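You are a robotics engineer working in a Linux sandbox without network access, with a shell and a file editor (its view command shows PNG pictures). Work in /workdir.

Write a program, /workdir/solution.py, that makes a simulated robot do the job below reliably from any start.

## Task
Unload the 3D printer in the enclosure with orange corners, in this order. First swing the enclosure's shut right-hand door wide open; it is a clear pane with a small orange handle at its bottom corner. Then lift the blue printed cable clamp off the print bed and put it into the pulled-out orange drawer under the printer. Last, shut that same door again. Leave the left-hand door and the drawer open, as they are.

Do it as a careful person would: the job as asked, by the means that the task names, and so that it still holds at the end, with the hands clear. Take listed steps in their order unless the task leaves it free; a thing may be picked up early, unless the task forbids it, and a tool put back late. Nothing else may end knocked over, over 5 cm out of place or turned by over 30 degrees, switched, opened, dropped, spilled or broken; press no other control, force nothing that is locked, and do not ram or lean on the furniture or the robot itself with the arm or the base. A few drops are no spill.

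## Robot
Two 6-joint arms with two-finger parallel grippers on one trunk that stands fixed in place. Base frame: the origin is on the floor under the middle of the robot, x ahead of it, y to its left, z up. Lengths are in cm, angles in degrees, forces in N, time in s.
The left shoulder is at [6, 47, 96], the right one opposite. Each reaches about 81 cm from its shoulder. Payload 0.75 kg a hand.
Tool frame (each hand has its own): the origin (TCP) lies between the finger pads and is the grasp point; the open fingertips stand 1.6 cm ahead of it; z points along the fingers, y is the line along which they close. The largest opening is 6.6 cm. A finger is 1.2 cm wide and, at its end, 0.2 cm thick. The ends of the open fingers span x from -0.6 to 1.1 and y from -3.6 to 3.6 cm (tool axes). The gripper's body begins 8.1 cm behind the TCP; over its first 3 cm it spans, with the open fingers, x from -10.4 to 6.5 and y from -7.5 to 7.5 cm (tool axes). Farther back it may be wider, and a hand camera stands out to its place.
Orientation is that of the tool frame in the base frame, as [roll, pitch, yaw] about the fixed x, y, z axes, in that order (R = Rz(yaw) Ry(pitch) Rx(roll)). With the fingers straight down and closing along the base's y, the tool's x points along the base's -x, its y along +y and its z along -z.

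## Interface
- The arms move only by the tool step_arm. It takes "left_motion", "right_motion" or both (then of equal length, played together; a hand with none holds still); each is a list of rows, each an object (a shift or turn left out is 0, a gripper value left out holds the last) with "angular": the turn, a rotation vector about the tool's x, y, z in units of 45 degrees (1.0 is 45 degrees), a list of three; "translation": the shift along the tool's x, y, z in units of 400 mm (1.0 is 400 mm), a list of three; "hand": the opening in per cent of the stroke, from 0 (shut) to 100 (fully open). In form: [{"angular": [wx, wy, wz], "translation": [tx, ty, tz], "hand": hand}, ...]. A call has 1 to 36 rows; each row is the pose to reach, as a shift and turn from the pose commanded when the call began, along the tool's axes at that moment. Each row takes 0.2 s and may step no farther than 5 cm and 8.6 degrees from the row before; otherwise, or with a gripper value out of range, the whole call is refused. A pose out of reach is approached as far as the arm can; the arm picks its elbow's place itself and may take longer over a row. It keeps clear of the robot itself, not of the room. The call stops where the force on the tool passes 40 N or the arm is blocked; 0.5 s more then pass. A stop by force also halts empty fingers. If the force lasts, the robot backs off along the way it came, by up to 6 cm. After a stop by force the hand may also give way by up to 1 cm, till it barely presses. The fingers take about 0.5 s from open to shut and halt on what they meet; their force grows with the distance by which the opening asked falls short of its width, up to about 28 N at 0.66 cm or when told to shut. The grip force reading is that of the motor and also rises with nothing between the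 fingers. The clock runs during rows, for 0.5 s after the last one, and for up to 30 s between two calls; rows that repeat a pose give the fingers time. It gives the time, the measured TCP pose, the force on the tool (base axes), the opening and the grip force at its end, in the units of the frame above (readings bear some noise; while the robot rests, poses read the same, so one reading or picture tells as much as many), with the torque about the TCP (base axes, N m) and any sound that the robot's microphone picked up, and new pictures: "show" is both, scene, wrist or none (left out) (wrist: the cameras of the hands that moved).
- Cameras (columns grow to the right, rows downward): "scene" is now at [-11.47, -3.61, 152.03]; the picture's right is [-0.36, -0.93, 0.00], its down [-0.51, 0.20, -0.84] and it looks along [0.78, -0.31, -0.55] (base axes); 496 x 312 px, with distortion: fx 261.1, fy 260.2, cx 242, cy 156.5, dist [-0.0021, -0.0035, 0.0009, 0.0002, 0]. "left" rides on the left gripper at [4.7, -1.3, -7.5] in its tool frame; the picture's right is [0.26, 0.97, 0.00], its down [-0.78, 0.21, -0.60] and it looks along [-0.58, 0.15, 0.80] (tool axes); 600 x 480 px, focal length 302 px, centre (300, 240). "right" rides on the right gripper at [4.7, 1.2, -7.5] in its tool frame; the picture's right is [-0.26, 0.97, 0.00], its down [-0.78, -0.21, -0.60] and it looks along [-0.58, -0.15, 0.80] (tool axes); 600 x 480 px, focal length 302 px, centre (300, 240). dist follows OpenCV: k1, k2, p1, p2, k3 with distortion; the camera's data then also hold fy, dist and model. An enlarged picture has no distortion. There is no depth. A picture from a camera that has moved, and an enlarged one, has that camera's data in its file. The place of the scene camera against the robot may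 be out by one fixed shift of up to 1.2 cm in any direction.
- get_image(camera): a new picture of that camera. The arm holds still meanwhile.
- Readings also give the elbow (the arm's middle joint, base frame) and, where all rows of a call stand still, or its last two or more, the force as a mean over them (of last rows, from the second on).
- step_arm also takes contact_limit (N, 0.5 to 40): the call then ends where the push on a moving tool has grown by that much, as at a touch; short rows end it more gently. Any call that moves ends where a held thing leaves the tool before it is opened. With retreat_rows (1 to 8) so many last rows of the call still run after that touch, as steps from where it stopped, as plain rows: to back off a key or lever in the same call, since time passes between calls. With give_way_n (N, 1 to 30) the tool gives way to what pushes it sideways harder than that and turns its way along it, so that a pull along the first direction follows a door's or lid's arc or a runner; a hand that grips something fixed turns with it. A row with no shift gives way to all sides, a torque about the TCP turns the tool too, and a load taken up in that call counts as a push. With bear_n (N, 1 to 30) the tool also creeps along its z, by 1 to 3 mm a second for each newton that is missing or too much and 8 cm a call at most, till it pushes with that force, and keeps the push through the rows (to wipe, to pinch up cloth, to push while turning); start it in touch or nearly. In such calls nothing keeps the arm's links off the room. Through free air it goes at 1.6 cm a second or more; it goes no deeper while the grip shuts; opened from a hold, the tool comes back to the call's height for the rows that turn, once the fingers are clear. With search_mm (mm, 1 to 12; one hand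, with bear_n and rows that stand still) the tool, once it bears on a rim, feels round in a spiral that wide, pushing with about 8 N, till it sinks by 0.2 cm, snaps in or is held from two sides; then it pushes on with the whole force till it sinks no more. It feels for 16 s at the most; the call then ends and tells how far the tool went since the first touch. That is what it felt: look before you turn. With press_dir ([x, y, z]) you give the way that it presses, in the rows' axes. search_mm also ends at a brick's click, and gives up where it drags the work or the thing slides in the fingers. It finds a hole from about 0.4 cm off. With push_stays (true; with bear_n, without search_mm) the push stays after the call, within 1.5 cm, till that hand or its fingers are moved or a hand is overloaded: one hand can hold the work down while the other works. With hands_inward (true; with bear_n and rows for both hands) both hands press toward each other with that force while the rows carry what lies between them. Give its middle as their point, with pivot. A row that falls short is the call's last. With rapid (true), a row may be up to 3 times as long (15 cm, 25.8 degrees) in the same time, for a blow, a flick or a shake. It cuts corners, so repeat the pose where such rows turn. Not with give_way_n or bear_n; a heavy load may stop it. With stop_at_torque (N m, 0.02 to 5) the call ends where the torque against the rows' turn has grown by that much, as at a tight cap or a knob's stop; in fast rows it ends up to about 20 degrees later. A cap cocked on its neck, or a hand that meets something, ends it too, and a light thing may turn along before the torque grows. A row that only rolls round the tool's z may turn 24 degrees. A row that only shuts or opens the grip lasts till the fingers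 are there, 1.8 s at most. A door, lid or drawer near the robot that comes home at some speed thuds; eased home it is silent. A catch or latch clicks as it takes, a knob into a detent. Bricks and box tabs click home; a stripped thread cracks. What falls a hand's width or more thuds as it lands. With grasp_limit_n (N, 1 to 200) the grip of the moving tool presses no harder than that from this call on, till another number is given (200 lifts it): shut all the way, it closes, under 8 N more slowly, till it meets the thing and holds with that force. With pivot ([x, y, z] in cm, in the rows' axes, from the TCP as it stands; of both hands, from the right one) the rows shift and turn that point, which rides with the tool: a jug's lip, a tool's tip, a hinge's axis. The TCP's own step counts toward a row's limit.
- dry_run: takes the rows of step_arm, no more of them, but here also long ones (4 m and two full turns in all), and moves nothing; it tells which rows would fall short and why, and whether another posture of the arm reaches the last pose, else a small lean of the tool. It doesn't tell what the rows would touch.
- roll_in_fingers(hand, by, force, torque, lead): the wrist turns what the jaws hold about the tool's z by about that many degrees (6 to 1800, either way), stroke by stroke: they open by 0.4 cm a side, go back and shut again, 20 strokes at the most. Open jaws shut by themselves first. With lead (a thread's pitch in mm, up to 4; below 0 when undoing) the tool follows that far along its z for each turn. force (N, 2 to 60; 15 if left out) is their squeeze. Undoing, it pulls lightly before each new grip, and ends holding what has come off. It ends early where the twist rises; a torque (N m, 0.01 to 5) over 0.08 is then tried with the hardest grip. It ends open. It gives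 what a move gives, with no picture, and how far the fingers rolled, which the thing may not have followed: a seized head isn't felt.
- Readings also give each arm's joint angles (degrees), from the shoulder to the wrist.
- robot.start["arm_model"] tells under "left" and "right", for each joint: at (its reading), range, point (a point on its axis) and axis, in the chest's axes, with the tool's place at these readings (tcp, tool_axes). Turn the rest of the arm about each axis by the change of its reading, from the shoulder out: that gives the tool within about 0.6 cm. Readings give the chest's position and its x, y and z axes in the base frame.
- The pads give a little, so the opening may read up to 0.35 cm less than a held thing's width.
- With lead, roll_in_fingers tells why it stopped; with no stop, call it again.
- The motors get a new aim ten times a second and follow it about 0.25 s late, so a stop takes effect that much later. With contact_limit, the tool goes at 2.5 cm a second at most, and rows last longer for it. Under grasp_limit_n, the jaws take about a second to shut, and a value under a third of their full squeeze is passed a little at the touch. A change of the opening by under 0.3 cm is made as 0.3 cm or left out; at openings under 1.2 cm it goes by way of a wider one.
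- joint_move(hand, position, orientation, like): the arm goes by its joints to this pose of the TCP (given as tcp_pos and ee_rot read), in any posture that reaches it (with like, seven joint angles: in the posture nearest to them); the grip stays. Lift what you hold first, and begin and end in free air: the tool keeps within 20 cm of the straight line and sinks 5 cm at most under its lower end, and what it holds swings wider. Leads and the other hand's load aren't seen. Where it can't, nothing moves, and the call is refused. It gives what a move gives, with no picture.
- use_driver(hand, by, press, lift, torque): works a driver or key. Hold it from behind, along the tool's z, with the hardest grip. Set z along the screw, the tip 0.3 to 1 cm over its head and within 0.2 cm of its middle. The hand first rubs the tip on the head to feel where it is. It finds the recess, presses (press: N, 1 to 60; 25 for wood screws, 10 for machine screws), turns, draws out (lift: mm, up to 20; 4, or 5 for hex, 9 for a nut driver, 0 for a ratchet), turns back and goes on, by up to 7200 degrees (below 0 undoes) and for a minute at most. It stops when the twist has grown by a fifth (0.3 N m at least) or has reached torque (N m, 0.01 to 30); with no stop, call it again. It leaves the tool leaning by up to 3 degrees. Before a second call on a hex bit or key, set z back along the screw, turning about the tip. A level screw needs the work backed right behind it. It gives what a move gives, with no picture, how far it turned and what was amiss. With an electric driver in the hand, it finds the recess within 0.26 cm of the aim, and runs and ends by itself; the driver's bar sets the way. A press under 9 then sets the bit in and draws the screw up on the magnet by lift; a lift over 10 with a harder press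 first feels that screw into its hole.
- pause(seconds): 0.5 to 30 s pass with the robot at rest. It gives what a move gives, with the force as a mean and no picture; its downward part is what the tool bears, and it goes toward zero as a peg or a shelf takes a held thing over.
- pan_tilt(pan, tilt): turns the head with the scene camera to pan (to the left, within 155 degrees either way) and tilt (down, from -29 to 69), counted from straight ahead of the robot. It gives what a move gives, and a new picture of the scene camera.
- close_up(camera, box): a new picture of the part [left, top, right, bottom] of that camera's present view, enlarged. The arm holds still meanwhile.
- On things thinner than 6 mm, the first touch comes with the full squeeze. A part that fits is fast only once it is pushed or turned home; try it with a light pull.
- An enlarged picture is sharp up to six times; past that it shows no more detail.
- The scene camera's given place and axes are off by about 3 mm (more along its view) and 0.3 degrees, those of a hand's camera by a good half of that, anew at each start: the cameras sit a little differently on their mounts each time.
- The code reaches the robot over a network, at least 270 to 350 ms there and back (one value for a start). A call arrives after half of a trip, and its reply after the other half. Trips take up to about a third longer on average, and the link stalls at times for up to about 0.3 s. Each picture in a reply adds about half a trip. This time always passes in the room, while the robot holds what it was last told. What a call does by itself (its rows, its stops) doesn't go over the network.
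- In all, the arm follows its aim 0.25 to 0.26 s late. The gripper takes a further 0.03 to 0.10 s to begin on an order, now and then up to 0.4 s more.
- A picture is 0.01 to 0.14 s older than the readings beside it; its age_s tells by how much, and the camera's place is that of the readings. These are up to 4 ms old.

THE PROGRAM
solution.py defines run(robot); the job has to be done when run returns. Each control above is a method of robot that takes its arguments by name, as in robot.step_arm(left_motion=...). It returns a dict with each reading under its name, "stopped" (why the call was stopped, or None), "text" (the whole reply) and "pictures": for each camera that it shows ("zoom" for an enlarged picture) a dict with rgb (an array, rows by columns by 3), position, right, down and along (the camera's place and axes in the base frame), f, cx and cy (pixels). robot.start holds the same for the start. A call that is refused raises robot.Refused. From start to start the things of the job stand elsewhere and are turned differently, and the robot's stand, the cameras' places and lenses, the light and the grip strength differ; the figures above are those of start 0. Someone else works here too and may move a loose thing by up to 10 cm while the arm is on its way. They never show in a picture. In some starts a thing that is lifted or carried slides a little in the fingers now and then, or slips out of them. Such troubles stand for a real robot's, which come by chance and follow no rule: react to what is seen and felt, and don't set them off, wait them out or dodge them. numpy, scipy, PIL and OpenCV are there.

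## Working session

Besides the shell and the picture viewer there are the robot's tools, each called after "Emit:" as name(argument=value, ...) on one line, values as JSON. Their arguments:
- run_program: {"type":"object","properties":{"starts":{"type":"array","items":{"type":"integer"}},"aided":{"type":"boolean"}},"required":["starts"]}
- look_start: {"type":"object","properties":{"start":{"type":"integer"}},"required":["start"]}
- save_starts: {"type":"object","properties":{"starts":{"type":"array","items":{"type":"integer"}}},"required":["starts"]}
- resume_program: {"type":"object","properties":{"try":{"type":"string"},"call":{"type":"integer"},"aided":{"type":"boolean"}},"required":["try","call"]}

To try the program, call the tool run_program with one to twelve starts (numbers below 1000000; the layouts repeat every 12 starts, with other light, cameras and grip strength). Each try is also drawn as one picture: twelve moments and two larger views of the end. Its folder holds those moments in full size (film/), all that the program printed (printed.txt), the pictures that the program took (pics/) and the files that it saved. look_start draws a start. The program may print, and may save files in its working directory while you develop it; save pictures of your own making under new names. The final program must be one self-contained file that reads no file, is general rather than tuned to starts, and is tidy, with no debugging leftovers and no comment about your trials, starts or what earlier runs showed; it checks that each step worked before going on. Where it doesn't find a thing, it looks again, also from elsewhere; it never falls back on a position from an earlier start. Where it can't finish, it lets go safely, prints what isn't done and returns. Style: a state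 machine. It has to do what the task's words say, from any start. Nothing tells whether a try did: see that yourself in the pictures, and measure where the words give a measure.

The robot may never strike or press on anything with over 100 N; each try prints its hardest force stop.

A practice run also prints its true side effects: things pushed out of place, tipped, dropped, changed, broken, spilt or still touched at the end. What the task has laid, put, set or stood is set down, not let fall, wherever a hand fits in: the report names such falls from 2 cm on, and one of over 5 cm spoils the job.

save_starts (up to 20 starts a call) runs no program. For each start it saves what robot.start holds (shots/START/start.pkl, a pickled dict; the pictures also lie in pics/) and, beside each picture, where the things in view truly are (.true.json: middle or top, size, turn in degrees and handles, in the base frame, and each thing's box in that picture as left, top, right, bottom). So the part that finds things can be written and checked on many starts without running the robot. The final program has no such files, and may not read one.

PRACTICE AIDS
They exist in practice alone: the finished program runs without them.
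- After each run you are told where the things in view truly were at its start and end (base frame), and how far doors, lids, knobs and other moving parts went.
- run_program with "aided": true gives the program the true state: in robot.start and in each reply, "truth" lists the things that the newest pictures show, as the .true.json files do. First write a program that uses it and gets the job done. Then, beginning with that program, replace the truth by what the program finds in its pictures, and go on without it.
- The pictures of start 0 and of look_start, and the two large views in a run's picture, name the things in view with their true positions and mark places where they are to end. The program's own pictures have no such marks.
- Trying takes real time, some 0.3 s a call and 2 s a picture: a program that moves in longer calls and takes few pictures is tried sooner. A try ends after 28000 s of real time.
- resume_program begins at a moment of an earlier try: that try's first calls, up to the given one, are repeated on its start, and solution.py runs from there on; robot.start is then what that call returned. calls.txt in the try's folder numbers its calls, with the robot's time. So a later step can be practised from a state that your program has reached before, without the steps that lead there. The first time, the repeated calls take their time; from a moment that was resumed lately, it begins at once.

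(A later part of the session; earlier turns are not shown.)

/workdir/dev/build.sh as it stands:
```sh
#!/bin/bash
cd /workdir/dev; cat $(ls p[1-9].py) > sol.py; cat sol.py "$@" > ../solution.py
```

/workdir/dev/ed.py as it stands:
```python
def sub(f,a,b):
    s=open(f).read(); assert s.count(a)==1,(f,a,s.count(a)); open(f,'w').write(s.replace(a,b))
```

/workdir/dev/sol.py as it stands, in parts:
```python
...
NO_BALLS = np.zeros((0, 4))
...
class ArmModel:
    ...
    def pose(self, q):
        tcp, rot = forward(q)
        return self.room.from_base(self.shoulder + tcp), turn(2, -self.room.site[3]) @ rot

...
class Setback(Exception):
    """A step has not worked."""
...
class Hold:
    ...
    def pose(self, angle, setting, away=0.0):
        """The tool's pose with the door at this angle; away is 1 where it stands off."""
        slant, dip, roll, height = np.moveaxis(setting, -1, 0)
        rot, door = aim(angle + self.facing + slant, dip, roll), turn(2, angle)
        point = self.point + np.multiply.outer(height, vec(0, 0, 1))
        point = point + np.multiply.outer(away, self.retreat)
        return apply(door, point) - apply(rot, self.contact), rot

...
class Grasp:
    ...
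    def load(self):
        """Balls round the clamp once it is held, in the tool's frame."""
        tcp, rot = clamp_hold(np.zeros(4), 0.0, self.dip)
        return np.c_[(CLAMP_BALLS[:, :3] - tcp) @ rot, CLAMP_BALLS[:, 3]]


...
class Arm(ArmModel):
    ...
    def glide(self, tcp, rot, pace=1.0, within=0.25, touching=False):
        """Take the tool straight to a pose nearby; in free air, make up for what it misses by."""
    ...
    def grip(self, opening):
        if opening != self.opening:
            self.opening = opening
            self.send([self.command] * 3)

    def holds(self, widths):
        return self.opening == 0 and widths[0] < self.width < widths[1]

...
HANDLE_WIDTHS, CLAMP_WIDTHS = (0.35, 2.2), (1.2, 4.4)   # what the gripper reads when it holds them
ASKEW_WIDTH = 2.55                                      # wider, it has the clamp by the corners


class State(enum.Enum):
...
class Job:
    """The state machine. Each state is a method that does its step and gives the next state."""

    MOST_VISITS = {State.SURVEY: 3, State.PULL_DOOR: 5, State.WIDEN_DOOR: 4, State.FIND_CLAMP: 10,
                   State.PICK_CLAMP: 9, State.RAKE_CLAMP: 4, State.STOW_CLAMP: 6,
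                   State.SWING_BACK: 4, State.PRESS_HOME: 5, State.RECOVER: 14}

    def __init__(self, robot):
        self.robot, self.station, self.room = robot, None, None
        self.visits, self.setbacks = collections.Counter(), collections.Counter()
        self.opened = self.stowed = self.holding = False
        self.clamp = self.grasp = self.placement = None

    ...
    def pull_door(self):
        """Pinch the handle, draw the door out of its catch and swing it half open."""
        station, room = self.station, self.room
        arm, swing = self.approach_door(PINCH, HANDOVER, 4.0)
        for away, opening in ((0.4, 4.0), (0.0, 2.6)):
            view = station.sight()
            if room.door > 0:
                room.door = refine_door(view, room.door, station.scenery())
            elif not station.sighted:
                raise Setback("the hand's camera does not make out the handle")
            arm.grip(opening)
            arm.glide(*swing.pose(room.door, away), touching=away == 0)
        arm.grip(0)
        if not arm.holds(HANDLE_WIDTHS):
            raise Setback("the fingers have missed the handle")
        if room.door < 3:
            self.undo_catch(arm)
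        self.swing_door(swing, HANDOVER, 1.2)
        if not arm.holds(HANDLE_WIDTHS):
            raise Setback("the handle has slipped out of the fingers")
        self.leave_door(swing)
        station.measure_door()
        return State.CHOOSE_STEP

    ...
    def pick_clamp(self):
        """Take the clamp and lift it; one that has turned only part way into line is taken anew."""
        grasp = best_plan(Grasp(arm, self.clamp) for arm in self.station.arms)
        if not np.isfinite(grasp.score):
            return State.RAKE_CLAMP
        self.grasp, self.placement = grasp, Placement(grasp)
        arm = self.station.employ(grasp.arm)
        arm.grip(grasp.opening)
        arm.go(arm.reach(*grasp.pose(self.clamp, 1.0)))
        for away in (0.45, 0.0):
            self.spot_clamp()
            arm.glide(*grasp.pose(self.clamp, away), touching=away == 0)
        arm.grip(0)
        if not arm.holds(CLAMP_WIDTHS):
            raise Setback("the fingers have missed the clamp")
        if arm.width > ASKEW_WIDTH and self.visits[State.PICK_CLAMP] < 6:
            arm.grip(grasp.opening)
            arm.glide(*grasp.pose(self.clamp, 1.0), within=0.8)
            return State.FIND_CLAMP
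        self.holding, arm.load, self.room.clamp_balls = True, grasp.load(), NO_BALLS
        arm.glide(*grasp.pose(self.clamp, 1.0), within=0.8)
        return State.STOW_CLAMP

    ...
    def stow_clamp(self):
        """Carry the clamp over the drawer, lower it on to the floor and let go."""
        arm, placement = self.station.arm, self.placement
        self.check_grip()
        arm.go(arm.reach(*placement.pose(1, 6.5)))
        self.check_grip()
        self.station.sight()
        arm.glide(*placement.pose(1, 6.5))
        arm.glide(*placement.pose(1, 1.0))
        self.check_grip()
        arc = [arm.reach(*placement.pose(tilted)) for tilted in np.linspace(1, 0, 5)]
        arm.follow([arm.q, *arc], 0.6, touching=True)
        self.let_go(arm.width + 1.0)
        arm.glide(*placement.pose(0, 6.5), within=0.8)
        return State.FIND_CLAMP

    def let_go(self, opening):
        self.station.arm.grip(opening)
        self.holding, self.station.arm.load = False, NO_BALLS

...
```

```bash
cd /workdir/dev; cat > /tmp/e.py <<'EOF'
from ed import sub
sub('p6.py', '''        """Take the clamp and lift it; one that has turned only part way into line is taken anew."""
''', '''        """Take the clamp and lift it. One that lies askew is only turned, to be taken afresh."""
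''')
sub('p6.py', '''        arm.grip(0)
        if not arm.holds(CLAMP_WIDTHS):
            raise Setback("the fingers have missed the clamp")
        if arm.width > ASKEW_WIDTH and self.visits[State.PICK_CLAMP] < 6:
            arm.grip(grasp.opening)
            arm.glide(*grasp.pose(self.clamp, 1.0), within=0.8)
            return State.FIND_CLAMP
        self.holding, arm.load, self.room.clamp_balls = True, grasp.load(), NO_BALLS
        arm.glide(*grasp.pose(self.clamp, 1.0), within=0.8)
        return State.STOW_CLAMP
''', '''        choosy = self.visits[State.PICK_CLAMP] < 8
        arm.grip(TURNING_OPENING if choosy and abs(grasp.skew) > MOST_SKEW else 0)
        if arm.holds(SQUARE_WIDTHS if choosy else CLAMP_WIDTHS):
            self.holding, arm.load, self.room.clamp_balls = True, grasp.load(), NO_BALLS
        elif arm.width > CLAMP_WIDTHS[0]:
            arm.grip(grasp.opening)
        else:
            raise Setback("the fingers have missed the clamp")
        arm.glide(*grasp.pose(self.clamp, 1.0), within=0.8)
        return State.STOW_CLAMP if self.holding else State.FIND_CLAMP
''')
sub('p6.py', '''ASKEW_WIDTH = 2.55                                      # wider, it has the clamp by the corners
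''', '''SQUARE_WIDTHS = (1.2, 2.55)                             # wider, it has the clamp by the corners
MOST_SKEW = 32                                          # more, and a squeeze may shoot it out
TURNING_OPENING = 3.1                                   # turns the clamp without a squeeze
''')
sub('p6.py', '''State.FIND_CLAMP: 10,
                   State.PICK_CLAMP: 9,''', '''State.FIND_CLAMP: 14,
                   State.PICK_CLAMP: 12,''')
sub('p6.py', 'self.let_go(arm.width + 1.0)', 'self.let_go(arm.width + 0.8)')
EOF
PYTHONPATH=. python /tmp/e.py; ./build.sh dbg.py; python -c "import sol"; awk 'length>100' sol.py
```

```text
(no output)
```

Emit:
run_program(starts=[211,247,248,259,260,221], aided=true)

```text
start 211: the program ran to its end; ended at 322 s after 108 calls; force stops 0; side effects: none; picture: runs/032_start211/film.png
truly, at the start (base frame, cm): orange enclosure right door middle [49.4, 1.1, 114.6], turned to 0.0 degrees (shut 0.0, open 130.0); blue cable clamp middle [60.2, 11.7, 100.5], turned 26.0 degrees; orange tool drawer middle [45.3, 2.6, 84.0], slid to 13.0 (shut 0.0, open 16.0); orange enclosure left door middle [39.1, 37.4, 114.6], turned to 105.0 degrees (shut 0.0, open 130.0); orange enclosure printer dial middle [52.7, 18.4, 96.9], turned to -50.0 degrees (shut -50.0, open 50.0); orange enclosure printer stop key middle [52.1, 6.2, 95.8], slid to -0.0 (shut 0.0, open 0.2); orange enclosure printer start key middle [53.6, 6.2, 97.4], slid to -0.0 (shut 0.0, open 0.2); black enclosure left door middle [44.3, -41.1, 123.0], turned to 99.0 degrees (shut 0.0, open 130.0); hex key middle [41.0, 2.8, 83.3], turned -86.0 degrees; orange enclosure power button middle [49.0, 37.7, 97.9], slid to -0.0 (shut 0.0, open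 0.3); stubby screwdriver middle [47.5, 2.8, 84.7], turned -95.0 degrees; black enclosure power button middle [53.6, -40.0, 102.6], slid to -0.0 (shut 0.0, open 0.3); textured steel sheet middle [65.2, 9.9, 99.5], turned -90.0 degrees; orange enclosure print bed middle [66.0, 9.9, 98.9], slid to -15.0 (shut -15.0, open 5.0); pink nozzle label middle [56.4, -37.4, 136.6], turned -90.0 degrees
truly, at the end (base frame, cm): orange enclosure right door middle [49.4, 1.1, 114.6], turned to -0.0 degrees (shut 0.0, open 130.0); blue cable clamp middle [42.8, 2.6, 84.0], turned 17.0 degrees; orange tool drawer middle [45.0, 2.6, 84.0], slid to 13.34 (shut 0.0, open 16.0); orange enclosure left door middle [39.1, 37.4, 114.6], turned to 105.0 degrees (shut 0.0, open 130.0); black enclosure left door middle [44.3, -41.1, 123.0], turned to 99.0 degrees (shut 0.0, open 130.0); orange enclosure power button middle [49.0, 37.7, 97.9], slid to -0.0 (shut 0.0, open 0.3); black enclosure power button middle [53.6, -40.0, 102.6], slid to -0.0 (shut 0.0, open 0.3); black enclosure printer dial middle [56.8, -59.8, 101.4], turned to -50.0 degrees (shut -50.0, open 50.0)
truly, parts that move: orange enclosure right door turns from 0 (shut) to 130 (open) degrees: 0 at the start, 0 to 126.5 on the way, -0 at the end; orange tool drawer slides from 0 (shut) to 160 (open) mm: 130 at the start, 130 to 133.4 on the way, 133.4 at the end; orange enclosure left door turns from 0 (shut) to 130 (open) degrees: 105 at the start, 105 to 105 on the way, 105 at the end; orange enclosure printer dial turns from -50 (shut) to 50 (open) degrees: -50 at the start, -50 to -50 on the way, -50 at the end; orange enclosure printer stop key slides from 0 (shut) to 2 (open) mm: -0 at the start, -0 to -0 on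 the way, -0 at the end; orange enclosure printer start key slides from 0 (shut) to 2 (open) mm: -0 at the start, -0 to -0 on the way, -0 at the end; black enclosure left door turns from 0 (shut) to 130 (open) degrees: 99 at the start, 99 to 99 on the way, 99 at the end; orange enclosure power button slides from 0 (shut) to 3 (open) mm: -0 at the start, -0 to -0 on the way, -0 at the end
321 Done: the clamp is in the drawer and the door is shut.

start 247: the program ran to its end; ended at 299 s after 101 calls; force stops 0; side effects: none; picture: runs/032_start247/film.png
truly, at the start (base frame, cm): orange enclosure right door middle [49.4, 1.1, 114.6], turned to 0.0 degrees (shut 0.0, open 130.0); blue cable clamp middle [60.2, 11.7, 100.5], turned 26.0 degrees; orange tool drawer middle [45.3, 2.6, 84.0], slid to 13.0 (shut 0.0, open 16.0); black enclosure left door middle [44.3, -41.1, 123.0], turned to 99.0 degrees (shut 0.0, open 130.0); orange enclosure left door middle [38.9, 36.5, 114.6], turned to 100.1 degrees (shut 0.0, open 130.0); black enclosure power button middle [53.6, -40.0, 102.6], slid to -0.0 (shut 0.0, open 0.3); black enclosure printer dial middle [56.9, -59.8, 101.4], turned to -50.0 degrees (shut -50.0, open 50.0); orange enclosure printer dial middle [52.7, 18.4, 96.9], turned to -50.0 degrees (shut -50.0, open 50.0); orange enclosure printer stop key middle [52.1, 6.2, 95.8], slid to -0.0 (shut 0.0, open 0.2); orange enclosure printer start key middle [53.6, 6.2, 97.4], slid to -0.0 (shut 0.0, open 0.2); pink nozzle label middle [56.4, -37.4, 136.6], turned -90.0 degrees; hex key middle [41.0, 2.8, 83.3], turned -86.0 degrees; orange enclosure power button middle [49.0, 37.7, 97.9], slid to -0.0 (shut 0.0, open 0.3); black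 enclosure right door middle [54.0, -77.0, 123.0], turned to 0.0 degrees (shut 0.0, open 130.0); stubby screwdriver middle [47.5, 2.8, 84.7], turned -95.0 degrees; black enclosure printer start key middle [57.8, -72.0, 101.9], slid to -0.0 (shut 0.0, open 0.2)
truly, at the end (base frame, cm): orange enclosure right door middle [49.4, 1.1, 114.6], turned to -0.0 degrees (shut 0.0, open 130.0); blue cable clamp middle [43.2, 2.7, 84.0], turned 19.0 degrees; orange tool drawer middle [45.2, 2.6, 84.0], slid to 13.16 (shut 0.0, open 16.0); orange enclosure left door middle [38.9, 36.5, 114.6], turned to 100.1 degrees (shut 0.0, open 130.0); black enclosure left door middle [44.3, -41.1, 123.0], turned to 99.0 degrees (shut 0.0, open 130.0); orange enclosure power button middle [49.0, 37.7, 97.9], slid to -0.0 (shut 0.0, open 0.3); black enclosure power button middle [53.6, -40.0, 102.6], slid to -0.0 (shut 0.0, open 0.3); black enclosure printer dial middle [56.9, -59.8, 101.4], turned to -50.0 degrees (shut -50.0, open 50.0); pink nozzle label middle [56.4, -37.4, 136.6], turned -90.0 degrees
truly, parts that move: orange enclosure right door turns from 0 (shut) to 130 (open) degrees: 0 at the start, 0 to 127.4 on the way, -0 at the end; orange tool drawer slides from 0 (shut) to 160 (open) mm: 130 at the start, 130 to 131.6 on the way, 131.6 at the end; black enclosure left door turns from 0 (shut) to 130 (open) degrees: 99 at the start, 99 to 99 on the way, 99 at the end; orange enclosure left door turns from 0 (shut) to 130 (open) degrees: 100.1 at the start, 100.1 to 100.1 on the way, 100.1 at the end; black enclosure power button slides from 0 (shut) to 3 (open) mm: -0 at the start, -0 to -0 on the way, -0 at the end; black enclosure printer dial turns from -50 (shut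) to 50 (open) degrees: -50 at the start, -50 to -50 on the way, -50 at the end; orange enclosure printer dial turns from -50 (shut) to 50 (open) degrees: -50 at the start, -50 to -50 on the way, -50 at the end; orange enclosure printer stop key slides from 0 (shut) to 2 (open) mm: -0 at the start, -0 to -0 on the way, -0 at the end
298 Done: the clamp is in the drawer and the door is shut.

start 248: the program ran to its end; ended at 326 s after 110 calls; force stops 0; side effects: none; picture: runs/032_start248/film.png
truly, at the start (base frame, cm): orange enclosure right door middle [44.4, -13.9, 114.6], turned to 0.0 degrees (shut 0.0, open 130.0); blue cable clamp middle [58.7, -0.5, 100.5], turned 58.0 degrees; orange tool drawer middle [40.3, -12.4, 84.0], slid to 13.0 (shut 0.0, open 16.0); orange enclosure left door middle [34.1, 22.4, 114.6], turned to 105.0 degrees (shut 0.0, open 130.0); black enclosure left door middle [39.3, -56.1, 123.0], turned to 99.0 degrees (shut 0.0, open 130.0); orange enclosure power button middle [44.0, 22.7, 97.9], slid to -0.0 (shut 0.0, open 0.3); black enclosure power button middle [48.6, -55.0, 102.6], slid to -0.0 (shut 0.0, open 0.3); pink nozzle label middle [51.4, -52.4, 136.6], turned -90.0 degrees; hex key middle [36.0, -12.2, 83.3], turned -86.0 degrees; stubby screwdriver middle [42.5, -12.2, 84.7], turned -95.0 degrees; orange enclosure printer dial middle [47.7, 3.4, 96.9], turned to -50.0 degrees (shut -50.0, open 50.0); textured steel sheet middle [60.2, -5.1, 99.5], turned -90.0 degrees; orange enclosure print bed middle [61.0, -5.1, 98.9], slid to -15.0 (shut -15.0, open 5.0); filament feed tube middle [70.3, -20.2, 129.8]
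truly, at the end (base frame, cm): orange enclosure right door middle [44.4, -13.9, 114.6], turned to -0.0 degrees (shut 0.0, open 130.0); blue cable clamp middle [38.4, -11.7, 84.0], turned 24.0 degrees; orange tool drawer middle [40.3, -12.4, 84.0], slid to 13.0 (shut 0.0, open 16.0); black enclosure left door middle [39.3, -56.1, 123.0], turned to 99.0 degrees (shut 0.0, open 130.0); orange enclosure left door middle [34.1, 22.4, 114.6], turned to 105.0 degrees (shut 0.0, open 130.0); black enclosure power button middle [48.6, -55.0, 102.6], slid to -0.0 (shut 0.0, open 0.3); orange enclosure power button middle [44.0, 22.7, 97.9], slid to -0.0 (shut 0.0, open 0.3); black enclosure printer dial middle [51.9, -74.8, 101.4], turned to -50.0 degrees (shut -50.0, open 50.0); print spatula middle [52.3, -51.1, 85.2], turned -90.0 degrees
truly, parts that move: orange enclosure right door turns from 0 (shut) to 130 (open) degrees: 0 at the start, 0 to 130 on the way, -0 at the end; orange tool drawer slides from 0 (shut) to 160 (open) mm: 130 at the start, 130 to 130 on the way, 130 at the end; orange enclosure left door turns from 0 (shut) to 130 (open) degrees: 105 at the start, 105 to 105 on the way, 105 at the end; black enclosure left door turns from 0 (shut) to 130 (open) degrees: 99 at the start, 99 to 99 on the way, 99 at the end; orange enclosure power button slides from 0 (shut) to 3 (open) mm: -0 at the start, -0 to -0 on the way, -0 at the end; black enclosure power button slides from 0 (shut) to 3 (open) mm: -0 at the start, -0 to -0 on the way, -0 at the end; orange enclosure printer dial turns from -50 (shut) to 50 (open) degrees: -50 at the start, -50 to -50 on the way, -50 at the end; orange enclosure print bed slides from -150 (shut) to 50 (open) mm: -150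 at the start, -150 to -149.9 on the way, -149.9 at the end
175 Setback in PICK_CLAMP: the clamp is no longer where it was
326 Done: the clamp is in the drawer and the door is shut.

start 259: the program ran to its end; ended at 325 s after 103 calls; force stops 0; side effects: none; picture: runs/032_start259/film.png
truly, at the start (base frame, cm): orange enclosure right door middle [49.4, 1.1, 114.6], turned to 0.0 degrees (shut 0.0, open 130.0); blue cable clamp middle [60.2, 11.7, 100.5], turned 26.0 degrees; orange tool drawer middle [45.3, 2.6, 84.0], slid to 13.0 (shut 0.0, open 16.0); orange enclosure left door middle [39.1, 37.4, 114.6], turned to 105.0 degrees (shut 0.0, open 130.0); orange enclosure printer stop key middle [52.1, 6.2, 95.8], slid to -0.0 (shut 0.0, open 0.2); orange enclosure printer start key middle [53.6, 6.2, 97.4], slid to -0.0 (shut 0.0, open 0.2); orange enclosure printer dial middle [52.7, 18.4, 96.9], turned to -50.0 degrees (shut -50.0, open 50.0); hex key middle [41.0, 2.8, 83.3], turned -86.0 degrees; black enclosure left door middle [44.3, -41.1, 123.0], turned to 99.0 degrees (shut 0.0, open 130.0); stubby screwdriver middle [47.5, 2.8, 84.7], turned -95.0 degrees; orange enclosure power button middle [49.0, 37.7, 97.9], slid to -0.0 (shut 0.0, open 0.3); textured steel sheet middle [65.2, 9.9, 99.5], turned -90.0 degrees; orange enclosure print bed middle [66.0, 9.9, 98.9], slid to -15.0 (shut -15.0, open 5.0)
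truly, at the end (base frame, cm): orange enclosure right door middle [49.4, 1.1, 114.6], turned to 0.0 degrees (shut 0.0, open 130.0); blue cable clamp middle [42.4, 2.3, 84.0], turned 10.0 degrees; orange tool drawer middle [45.0, 2.6, 84.0], slid to 13.32 (shut 0.0, open 16.0); orange enclosure left door middle [39.1, 37.4, 114.6], turned to 105.2 degrees (shut 0.0, open 130.0); black enclosure left door middle [44.3, -41.1, 123.0], turned to 99.0 degrees (shut 0.0, open 130.0); orange enclosure power button middle [49.0, 37.7, 97.9], slid to -0.0 (shut 0.0, open 0.3); black enclosure power button middle [53.6, -40.0, 102.6], slid to -0.0 (shut 0.0, open 0.3); black enclosure printer dial middle [56.8, -59.8, 101.4], turned to -50.0 degrees (shut -50.0, open 50.0); pink nozzle label middle [56.4, -37.4, 136.6], turned -90.0 degrees
truly, parts that move: orange enclosure right door turns from 0 (shut) to 130 (open) degrees: 0 at the start, 0 to 127.7 on the way, 0 at the end; orange tool drawer slides from 0 (shut) to 160 (open) mm: 130 at the start, 130 to 133.2 on the way, 133.2 at the end; orange enclosure left door turns from 0 (shut) to 130 (open) degrees: 105 at the start, 105 to 105.2 on the way, 105.2 at the end; orange enclosure printer stop key slides from 0 (shut) to 2 (open) mm: -0 at the start, -0 to -0 on the way, -0 at the end; orange enclosure printer start key slides from 0 (shut) to 2 (open) mm: -0 at the start, -0 to -0 on the way, -0 at the end; orange enclosure printer dial turns from -50 (shut) to 50 (open) degrees: -50 at the start, -50 to -50 on the way, -50 at the end; black enclosure left door turns from 0 (shut) to 130 (open) degrees: 99 at the start, 99 to 99 on the way, 99 at the end; orange enclosure power button slides from 0 (shut) to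 3 (open) mm: -0 at the start, -0 to -0 on the way, -0 at the end
324 Done: the clamp is in the drawer and the door is shut.

start 260: the program ran to its end; ended at 315 s after 102 calls; force stops 0; side effects: none; picture: runs/032_start260/film.png
truly, at the start (base frame, cm): orange enclosure right door middle [44.4, -13.9, 114.6], turned to 0.0 degrees (shut 0.0, open 130.0); blue cable clamp middle [58.7, -0.5, 100.5], turned 58.0 degrees; orange tool drawer middle [40.3, -12.4, 84.0], slid to 13.0 (shut 0.0, open 16.0); orange enclosure left door middle [34.1, 22.4, 114.6], turned to 105.0 degrees (shut 0.0, open 130.0); orange enclosure printer start key middle [48.6, -8.8, 97.4], slid to -0.0 (shut 0.0, open 0.2); orange enclosure power button middle [44.0, 22.7, 97.9], slid to -0.0 (shut 0.0, open 0.3); hex key middle [36.0, -12.2, 83.3], turned -86.0 degrees; stubby screwdriver middle [42.5, -12.2, 84.7], turned -95.0 degrees; orange enclosure printer dial middle [47.7, 3.4, 96.9], turned to -50.0 degrees (shut -50.0, open 50.0); black enclosure left door middle [39.3, -56.1, 123.0], turned to 99.0 degrees (shut 0.0, open 130.0); textured steel sheet middle [60.2, -5.1, 99.5], turned -90.0 degrees; orange enclosure print bed middle [61.0, -5.1, 98.9], slid to -15.0 (shut -15.0, open 5.0); black enclosure power button middle [48.6, -55.0, 102.6], slid to -0.0 (shut 0.0, open 0.3); pink nozzle label middle [51.4, -52.4, 136.6], turned -90.0 degrees; filament feed tube middle [70.3, -20.2, 129.8]; orange enclosure print head middle [70.8, -12.8, 125.2], slid to 7.8 (shut -11.0, open 11.0)
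truly, at the end (base frame, cm): orange enclosure right door middle [44.4, -13.9, 114.6], turned to 0.0 degrees (shut 0.0, open 130.0); blue cable clamp middle [38.0, -12.6, 84.0], turned 18.0 degrees; orange tool drawer middle [40.2, -12.4, 84.0], slid to 13.13 (shut 0.0, open 16.0); black enclosure left door middle [39.3, -56.1, 123.0], turned to 99.0 degrees (shut 0.0, open 130.0); orange enclosure left door middle [34.1, 22.4, 114.6], turned to 105.0 degrees (shut 0.0, open 130.0); black enclosure power button middle [48.6, -55.0, 102.6], slid to -0.0 (shut 0.0, open 0.3); orange enclosure power button middle [44.0, 22.7, 97.9], slid to -0.0 (shut 0.0, open 0.3); pink nozzle label middle [51.4, -52.4, 136.6], turned -90.0 degrees; black enclosure printer dial middle [51.8, -74.8, 101.4], turned to -50.0 degrees (shut -50.0, open 50.0); print spatula middle [52.3, -51.1, 85.2], turned -90.0 degrees
truly, parts that move: orange enclosure right door turns from 0 (shut) to 130 (open) degrees: 0 at the start, 0 to 129.4 on the way, 0 at the end; orange tool drawer slides from 0 (shut) to 160 (open) mm: 130 at the start, 130 to 131.3 on the way, 131.3 at the end; orange enclosure left door turns from 0 (shut) to 130 (open) degrees: 105 at the start, 105 to 105 on the way, 105 at the end; orange enclosure printer start key slides from 0 (shut) to 2 (open) mm: -0 at the start, -0 to -0 on the way, -0 at the end; orange enclosure power button slides from 0 (shut) to 3 (open) mm: -0 at the start, -0 to -0 on the way, -0 at the end; orange enclosure printer dial turns from -50 (shut) to 50 (open) degrees: -50 at the start, -50 to -50 on the way, -50 at the end; black enclosure left door turns from 0 (shut) to 130 (open) degrees: 99 at the start, 99 to 99 on the way, 99 at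 the end; orange enclosure print bed slides from -150 (shut) to 50 (open) mm: -150 at the start, -150 to -150 on the way, -150 at the end
314 Done: the clamp is in the drawer and the door is shut.

start 221: the program ran to its end; ended at 275 s after 100 calls; force stops 0; side effects: none; picture: runs/032_start221/film.png
truly, at the start (base frame, cm): orange enclosure right door middle [49.4, -8.9, 114.6], turned to 0.0 degrees (shut 0.0, open 130.0); blue cable clamp middle [55.9, 6.4, 100.5], turned -127.0 degrees; orange tool drawer middle [45.3, -7.4, 84.0], slid to 13.0 (shut 0.0, open 16.0); orange enclosure left door middle [39.1, 27.4, 114.6], turned to 105.0 degrees (shut 0.0, open 130.0); orange enclosure power button middle [49.0, 27.7, 97.9], slid to -0.0 (shut 0.0, open 0.3); black enclosure left door middle [44.3, -51.1, 123.0], turned to 99.0 degrees (shut 0.0, open 130.0); hex key middle [41.0, -7.2, 83.3], turned -86.0 degrees; stubby screwdriver middle [47.5, -7.2, 84.7], turned -95.0 degrees; black enclosure power button middle [53.6, -50.0, 102.6], slid to -0.0 (shut 0.0, open 0.3); orange enclosure printer dial middle [52.7, 8.4, 96.9], turned to -50.0 degrees (shut -50.0, open 50.0); pink nozzle label middle [56.4, -47.4, 136.6], turned -90.0 degrees
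truly, at the end (base frame, cm): orange enclosure right door middle [49.4, -8.9, 114.6], turned to 0.0 degrees (shut 0.0, open 130.0); blue cable clamp middle [43.5, -7.7, 84.0], turned -161.0 degrees; orange tool drawer middle [45.3, -7.4, 84.0], slid to 13.0 (shut 0.0, open 16.0); black enclosure left door middle [44.3, -51.1, 123.0], turned to 99.0 degrees (shut 0.0, open 130.0); orange enclosure left door middle [39.3, 27.9, 114.6], turned to 108.2 degrees (shut 0.0, open 130.0); black enclosure power button middle [53.6, -50.0, 102.6], slid to -0.0 (shut 0.0, open 0.3); orange enclosure power button middle [49.0, 27.7, 97.9], slid to -0.0 (shut 0.0, open 0.3); pink nozzle label middle [56.4, -47.4, 136.6], turned -90.0 degrees; black enclosure printer dial middle [56.8, -69.8, 101.4], turned to -50.0 degrees (shut -50.0, open 50.0)
truly, parts that move: orange enclosure right door turns from 0 (shut) to 130 (open) degrees: 0 at the start, 0 to 127.9 on the way, 0 at the end; orange tool drawer slides from 0 (shut) to 160 (open) mm: 130 at the start, 130 to 130 on the way, 130 at the end; orange enclosure left door turns from 0 (shut) to 130 (open) degrees: 105 at the start, 105 to 108.2 on the way, 108.2 at the end; orange enclosure power button slides from 0 (shut) to 3 (open) mm: -0 at the start, -0 to -0 on the way, -0 at the end; black enclosure left door turns from 0 (shut) to 130 (open) degrees: 99 at the start, 99 to 99 on the way, 99 at the end; black enclosure power button slides from 0 (shut) to 3 (open) mm: -0 at the start, -0 to -0 on the way, -0 at the end; orange enclosure printer dial turns from -50 (shut) to 50 (open) degrees: -50 at the start, -50 to -50 on the way, -50 at the end; black enclosure printer dial turns from -50 (shut) to 50 (open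) degrees: -50 at the start, -50 to -50 on the way, -50 at the end
123 Setback in PICK_CLAMP: the clamp is no longer where it was
275 Done: the clamp is in the drawer and the door is shut.
```

```bash
cd /workdir/dev; python grips.py '032*'; for s in 221 259; do echo "--- $s"; grep -n -B7 -A1 "MOVED orange enclosure left" ../runs/032_start$s/log.txt | cut -c1-220; grep -n setting ../runs/032_start$s/log.txt | head -3;  done; for s in 211 247 248 259 260; do echo "--- $s"; grep -E "== (PICK|STOW|FIND)|grip (3.1|0) |grasp.*score -?[0-9]" ../runs/032_start$s/log.txt | cut -c1-120; done
```

```text
032_start247  l skew    0 dip  44 w [2.41] yawerr    3 tilt  0 zest 6.86 zmiss -0.08 Fz   6 | ptilt 12 pmiss 0.43
032_start248  r skew    0 dip  56 w [2.39] yawerr   -4 tilt  0 zest 6.66 zmiss  0.25 Fz  11 | ptilt 12 pmiss 0.19
032_start211  l skew   16 dip  56 w [2.4] yawerr   -1 tilt  2 zest 6.97 zmiss  0.27 Fz   8 | ptilt  0 pmiss 0.12
032_start260  r skew   20 dip  40 w [2.42] yawerr   -4 tilt  3 zest 6.79 zmiss  0.17 Fz  -4 | ptilt 16 pmiss 0.19
032_start221  l skew   32 dip  24 w [2.41] yawerr    0 tilt  0 zest 6.65 zmiss  0.97 Fz  -1 | ptilt 32 pmiss 1.07
--- 221
108-  156   fit 33 [-0.08  0.03  0.07  0.    0.    0.39] 76 0.89
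109-  156   clamp [ 13.62  18.96   6.58 138.23] -> [ 13.53  19.     6.65 138.62] overlap 0.85 -> 0.85  TRUE clamp [13.4 18.9  7.5] yaw -39 tilt 0 door 127.9
110-  158   l p=[10.77 19.6   9.12] miss=[-0.46 -0.59  0.97] e=36 up=1 trim=[-0.06 -0.04  1.23] F=[-24.  27.  -1.] w=6.6 T
111-  160   grip 0 -> 2.41 
112-  164   l p=[ 9.05 20.46 12.65] miss=[ 0.08 -0.1   0.48] e=40 up=0 trim=[-0.16  0.09  1.07] F=[ 22. -28.   2.] w=2.41 
113-  164 == STOW_CLAMP  TRUE clamp [12.4 19.8 11.5] yaw -7 tilt 0 door 127.9
114-  164   route 9 len 60 gap 1.6 cpu 0.3
115:  169   l p=[-6.7  14.01  1.89] miss=[-0.05  0.25  0.28] e=53 up=1 trim=[-0.12 -0.17  0.78] F=[-19.  22.  -4.] w=2.41  MOVED orange enclosure left door 105.0 -> 108.2
116-  169   fit 34 [ 0.21  0.1   0.08 -0.05 -0.5  -0.01] 73 0.7
3:    2   setting 1 105.08
9:   11   setting 3 105.08
10:   11   setting 4 -12.83
--- 259
113-  209   clamp [ 14.05  21.62   6.61 153.07] -> [ 14.02  21.64   6.56 153.27] overlap 0.78 -> 0.80  TRUE clamp [13.7 20.9  7.5] yaw 154 tilt 0 door 127.7
114-  211   l p=[11.73 22.3   8.4 ] miss=[-0.06 -0.25  0.05] e=45 up=1 trim=[-0.08  0.01 -1.04] F=[ 9. -8. 16.] w=5.81 T MOVED textured steel sheet [65.2  9.9 99.5] -> [65.5  9.9 99.5] MOVED orange enclosure print bed -1
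115-  213   grip 0 -> 2.45 
116-  216   l p=[10.2  22.91 12.31] miss=[-0.17 -0.02 -1.06] e=40 up=1 trim=[0.09 0.02 0.01] F=[-17.  12.  -7.] w=2.43 
117-  218   l p=[10.49 22.95 13.48] miss=[0.11 0.03 0.11] e=34 up=1 trim=[-0.02  0.   -0.11] F=[-26.  20. -12.] w=2.43 
118-  218 == STOW_CLAMP  TRUE clamp [12.4 21.2 12.5] yaw 159 tilt 2 door 127.7
119-  218   route 12 len 58 gap 1.8 cpu 0.2
120:  222   l p=[-7.08 14.9  -0.88] miss=[-0.   -0.1   0.18] e=88 up=1 trim=[-0.01  0.1  -0.29] F=[ 3. -1.  6.] w=2.43  MOVED orange enclosure left door 105.0 -> 105.2
121-  222   fit 34 [ 0.69  0.18  0.11 -0.25 -0.73  0.49] 48 0.47
3:    3   setting 1 103.54
9:   23   setting 3 104.37
10:   23   setting 4 -12.85
--- 211
   50   grip 0 -> 1.15 
  119 == FIND_CLAMP  TRUE clamp [10.8 21.3  7.5] yaw 116 tilt 0 door 126.5
  119 == PICK_CLAMP  TRUE clamp [10.8 21.3  7.5] yaw 116 tilt 0 door 126.5
  119   grasp left score 0.4 gap 1.8 skew 44 dip 50
  150   grip 3.1 -> 3.1 
  154 == FIND_CLAMP  TRUE clamp [13.  20.8  7.5] yaw 150 tilt 0 door 126.5
  166 == PICK_CLAMP  TRUE clamp [13.  20.8  7.5] yaw 150 tilt 0 door 126.5
  166   grasp left score 1.3 gap 1.9 skew 16 dip 56
  198   grip 0 -> 2.4 
  200 == STOW_CLAMP  TRUE clamp [12.  21.4 12.9] yaw 165 tilt 2 door 126.5
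  218 == FIND_CLAMP  TRUE clamp [-6.6 12.2 -9. ] yaw 107 tilt 0 door 126.5
--- 247
   46   grip 0 -> 1.2 
  115 == FIND_CLAMP  TRUE clamp [10.8 21.3  7.5] yaw 116 tilt 0 door 127.4
  115 == PICK_CLAMP  TRUE clamp [10.8 21.3  7.5] yaw 116 tilt 0 door 127.4
  115   grasp left score -0.5 gap 1.4 skew 48 dip 36
  143   grip 3.1 -> 3.11 
  148 == FIND_CLAMP  TRUE clamp [11.5 22.5  7.5] yaw 173 tilt 0 door 127.4
  160 == PICK_CLAMP  TRUE clamp [11.5 22.5  7.5] yaw 173 tilt 0 door 127.4
  160   grasp left score 1.5 gap 1.8 skew 0 dip 44
  187   grip 0 -> 2.41 
  189 == STOW_CLAMP  TRUE clamp [ 9.4 22.5 12.3] yaw 176 tilt 0 door 127.4
  205 == FIND_CLAMP  TRUE clamp [-6.2 12.3 -9. ] yaw 109 tilt 0 door 127.4
--- 248
   42   grip 0 -> 1.24 
  110 == FIND_CLAMP  TRUE clamp [14.3 24.1  7.5] yaw 148 tilt 0 door 129.8
  110 == PICK_CLAMP  TRUE clamp [14.3 24.1  7.5] yaw 148 tilt 0 door 129.8
  110   grasp right score -0.1 gap 2.0 skew 48 dip 40
  137   grip 3.1 -> 3.19 
  141 == FIND_CLAMP  TRUE clamp [14.4 25.5  7.5] yaw 203 tilt 0 door 129.8
  153 == PICK_CLAMP  TRUE clamp [14.4 25.5  7.5] yaw 203 tilt 0 door 129.8
  153   grasp right score 1.5 gap 2.1 skew 0 dip 44
  192 == FIND_CLAMP  TRUE clamp [ 9.8 16.9  7.5] yaw 204 tilt 0 door 129.8
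  192 == PICK_CLAMP  TRUE clamp [ 9.8 16.9  7.5] yaw 204 tilt 0 door 129.8
  192   grasp right score 1.8 gap 2.1 skew 0 dip 56
  216   grip 0 -> 2.39 
  218 == STOW_CLAMP  TRUE clamp [ 8.5 16.4 12.4] yaw 200 tilt 0 door 129.8
  238 == FIND_CLAMP  TRUE clamp [-6.  12.9 -9. ] yaw 114 tilt 0 door 129.8
--- 259
   56   grip 0 -> 1.23 
  127 == FIND_CLAMP  TRUE clamp [10.8 21.3  7.5] yaw 116 tilt 0 door 127.7
  127 == PICK_CLAMP  TRUE clamp [10.8 21.3  7.5] yaw 116 tilt 0 door 127.7
  127   grasp left score 0.4 gap 1.8 skew 44 dip 52
  156   grip 3.1 -> 3.12 
  160 == FIND_CLAMP  TRUE clamp [13.7 20.9  7.5] yaw 154 tilt 0 door 127.7
  177 == PICK_CLAMP  TRUE clamp [13.7 20.9  7.5] yaw 154 tilt 0 door 127.7
  177   grasp left score 1.4 gap 1.9 skew 12 dip 54
  213   grip 0 -> 2.45 
  218 == STOW_CLAMP  TRUE clamp [12.4 21.2 12.5] yaw 159 tilt 2 door 127.7
  235 == FIND_CLAMP  TRUE clamp [-7.  11.9 -9. ] yaw 100 tilt 0 door 127.7
--- 260
   41   grip 0 -> 1.03 
  115 == FIND_CLAMP  TRUE clamp [14.3 24.1  7.5] yaw 148 tilt 0 door 128.9
  115 == PICK_CLAMP  TRUE clamp [14.3 24.1  7.5] yaw 148 tilt 0 door 128.9
  115   grasp right score -0.0 gap 2.0 skew 48 dip 40
  146   grip 3.1 -> 3.1 
  151 == FIND_CLAMP  TRUE clamp [16.8 25.3  7.5] yaw 186 tilt 0 door 128.9
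  164 == PICK_CLAMP  TRUE clamp [16.8 25.3  7.5] yaw 186 tilt 0 door 128.9
  164   grasp right score 0.6 gap 2.0 skew 20 dip 40
  203   grip 0 -> 2.42 
  206 == STOW_CLAMP  TRUE clamp [14.9 25.2 11.9] yaw 202 tilt 3 door 128.9
  226 == FIND_CLAMP  TRUE clamp [-6.4 12.  -9. ] yaw 108 tilt 0 door 128.9
```

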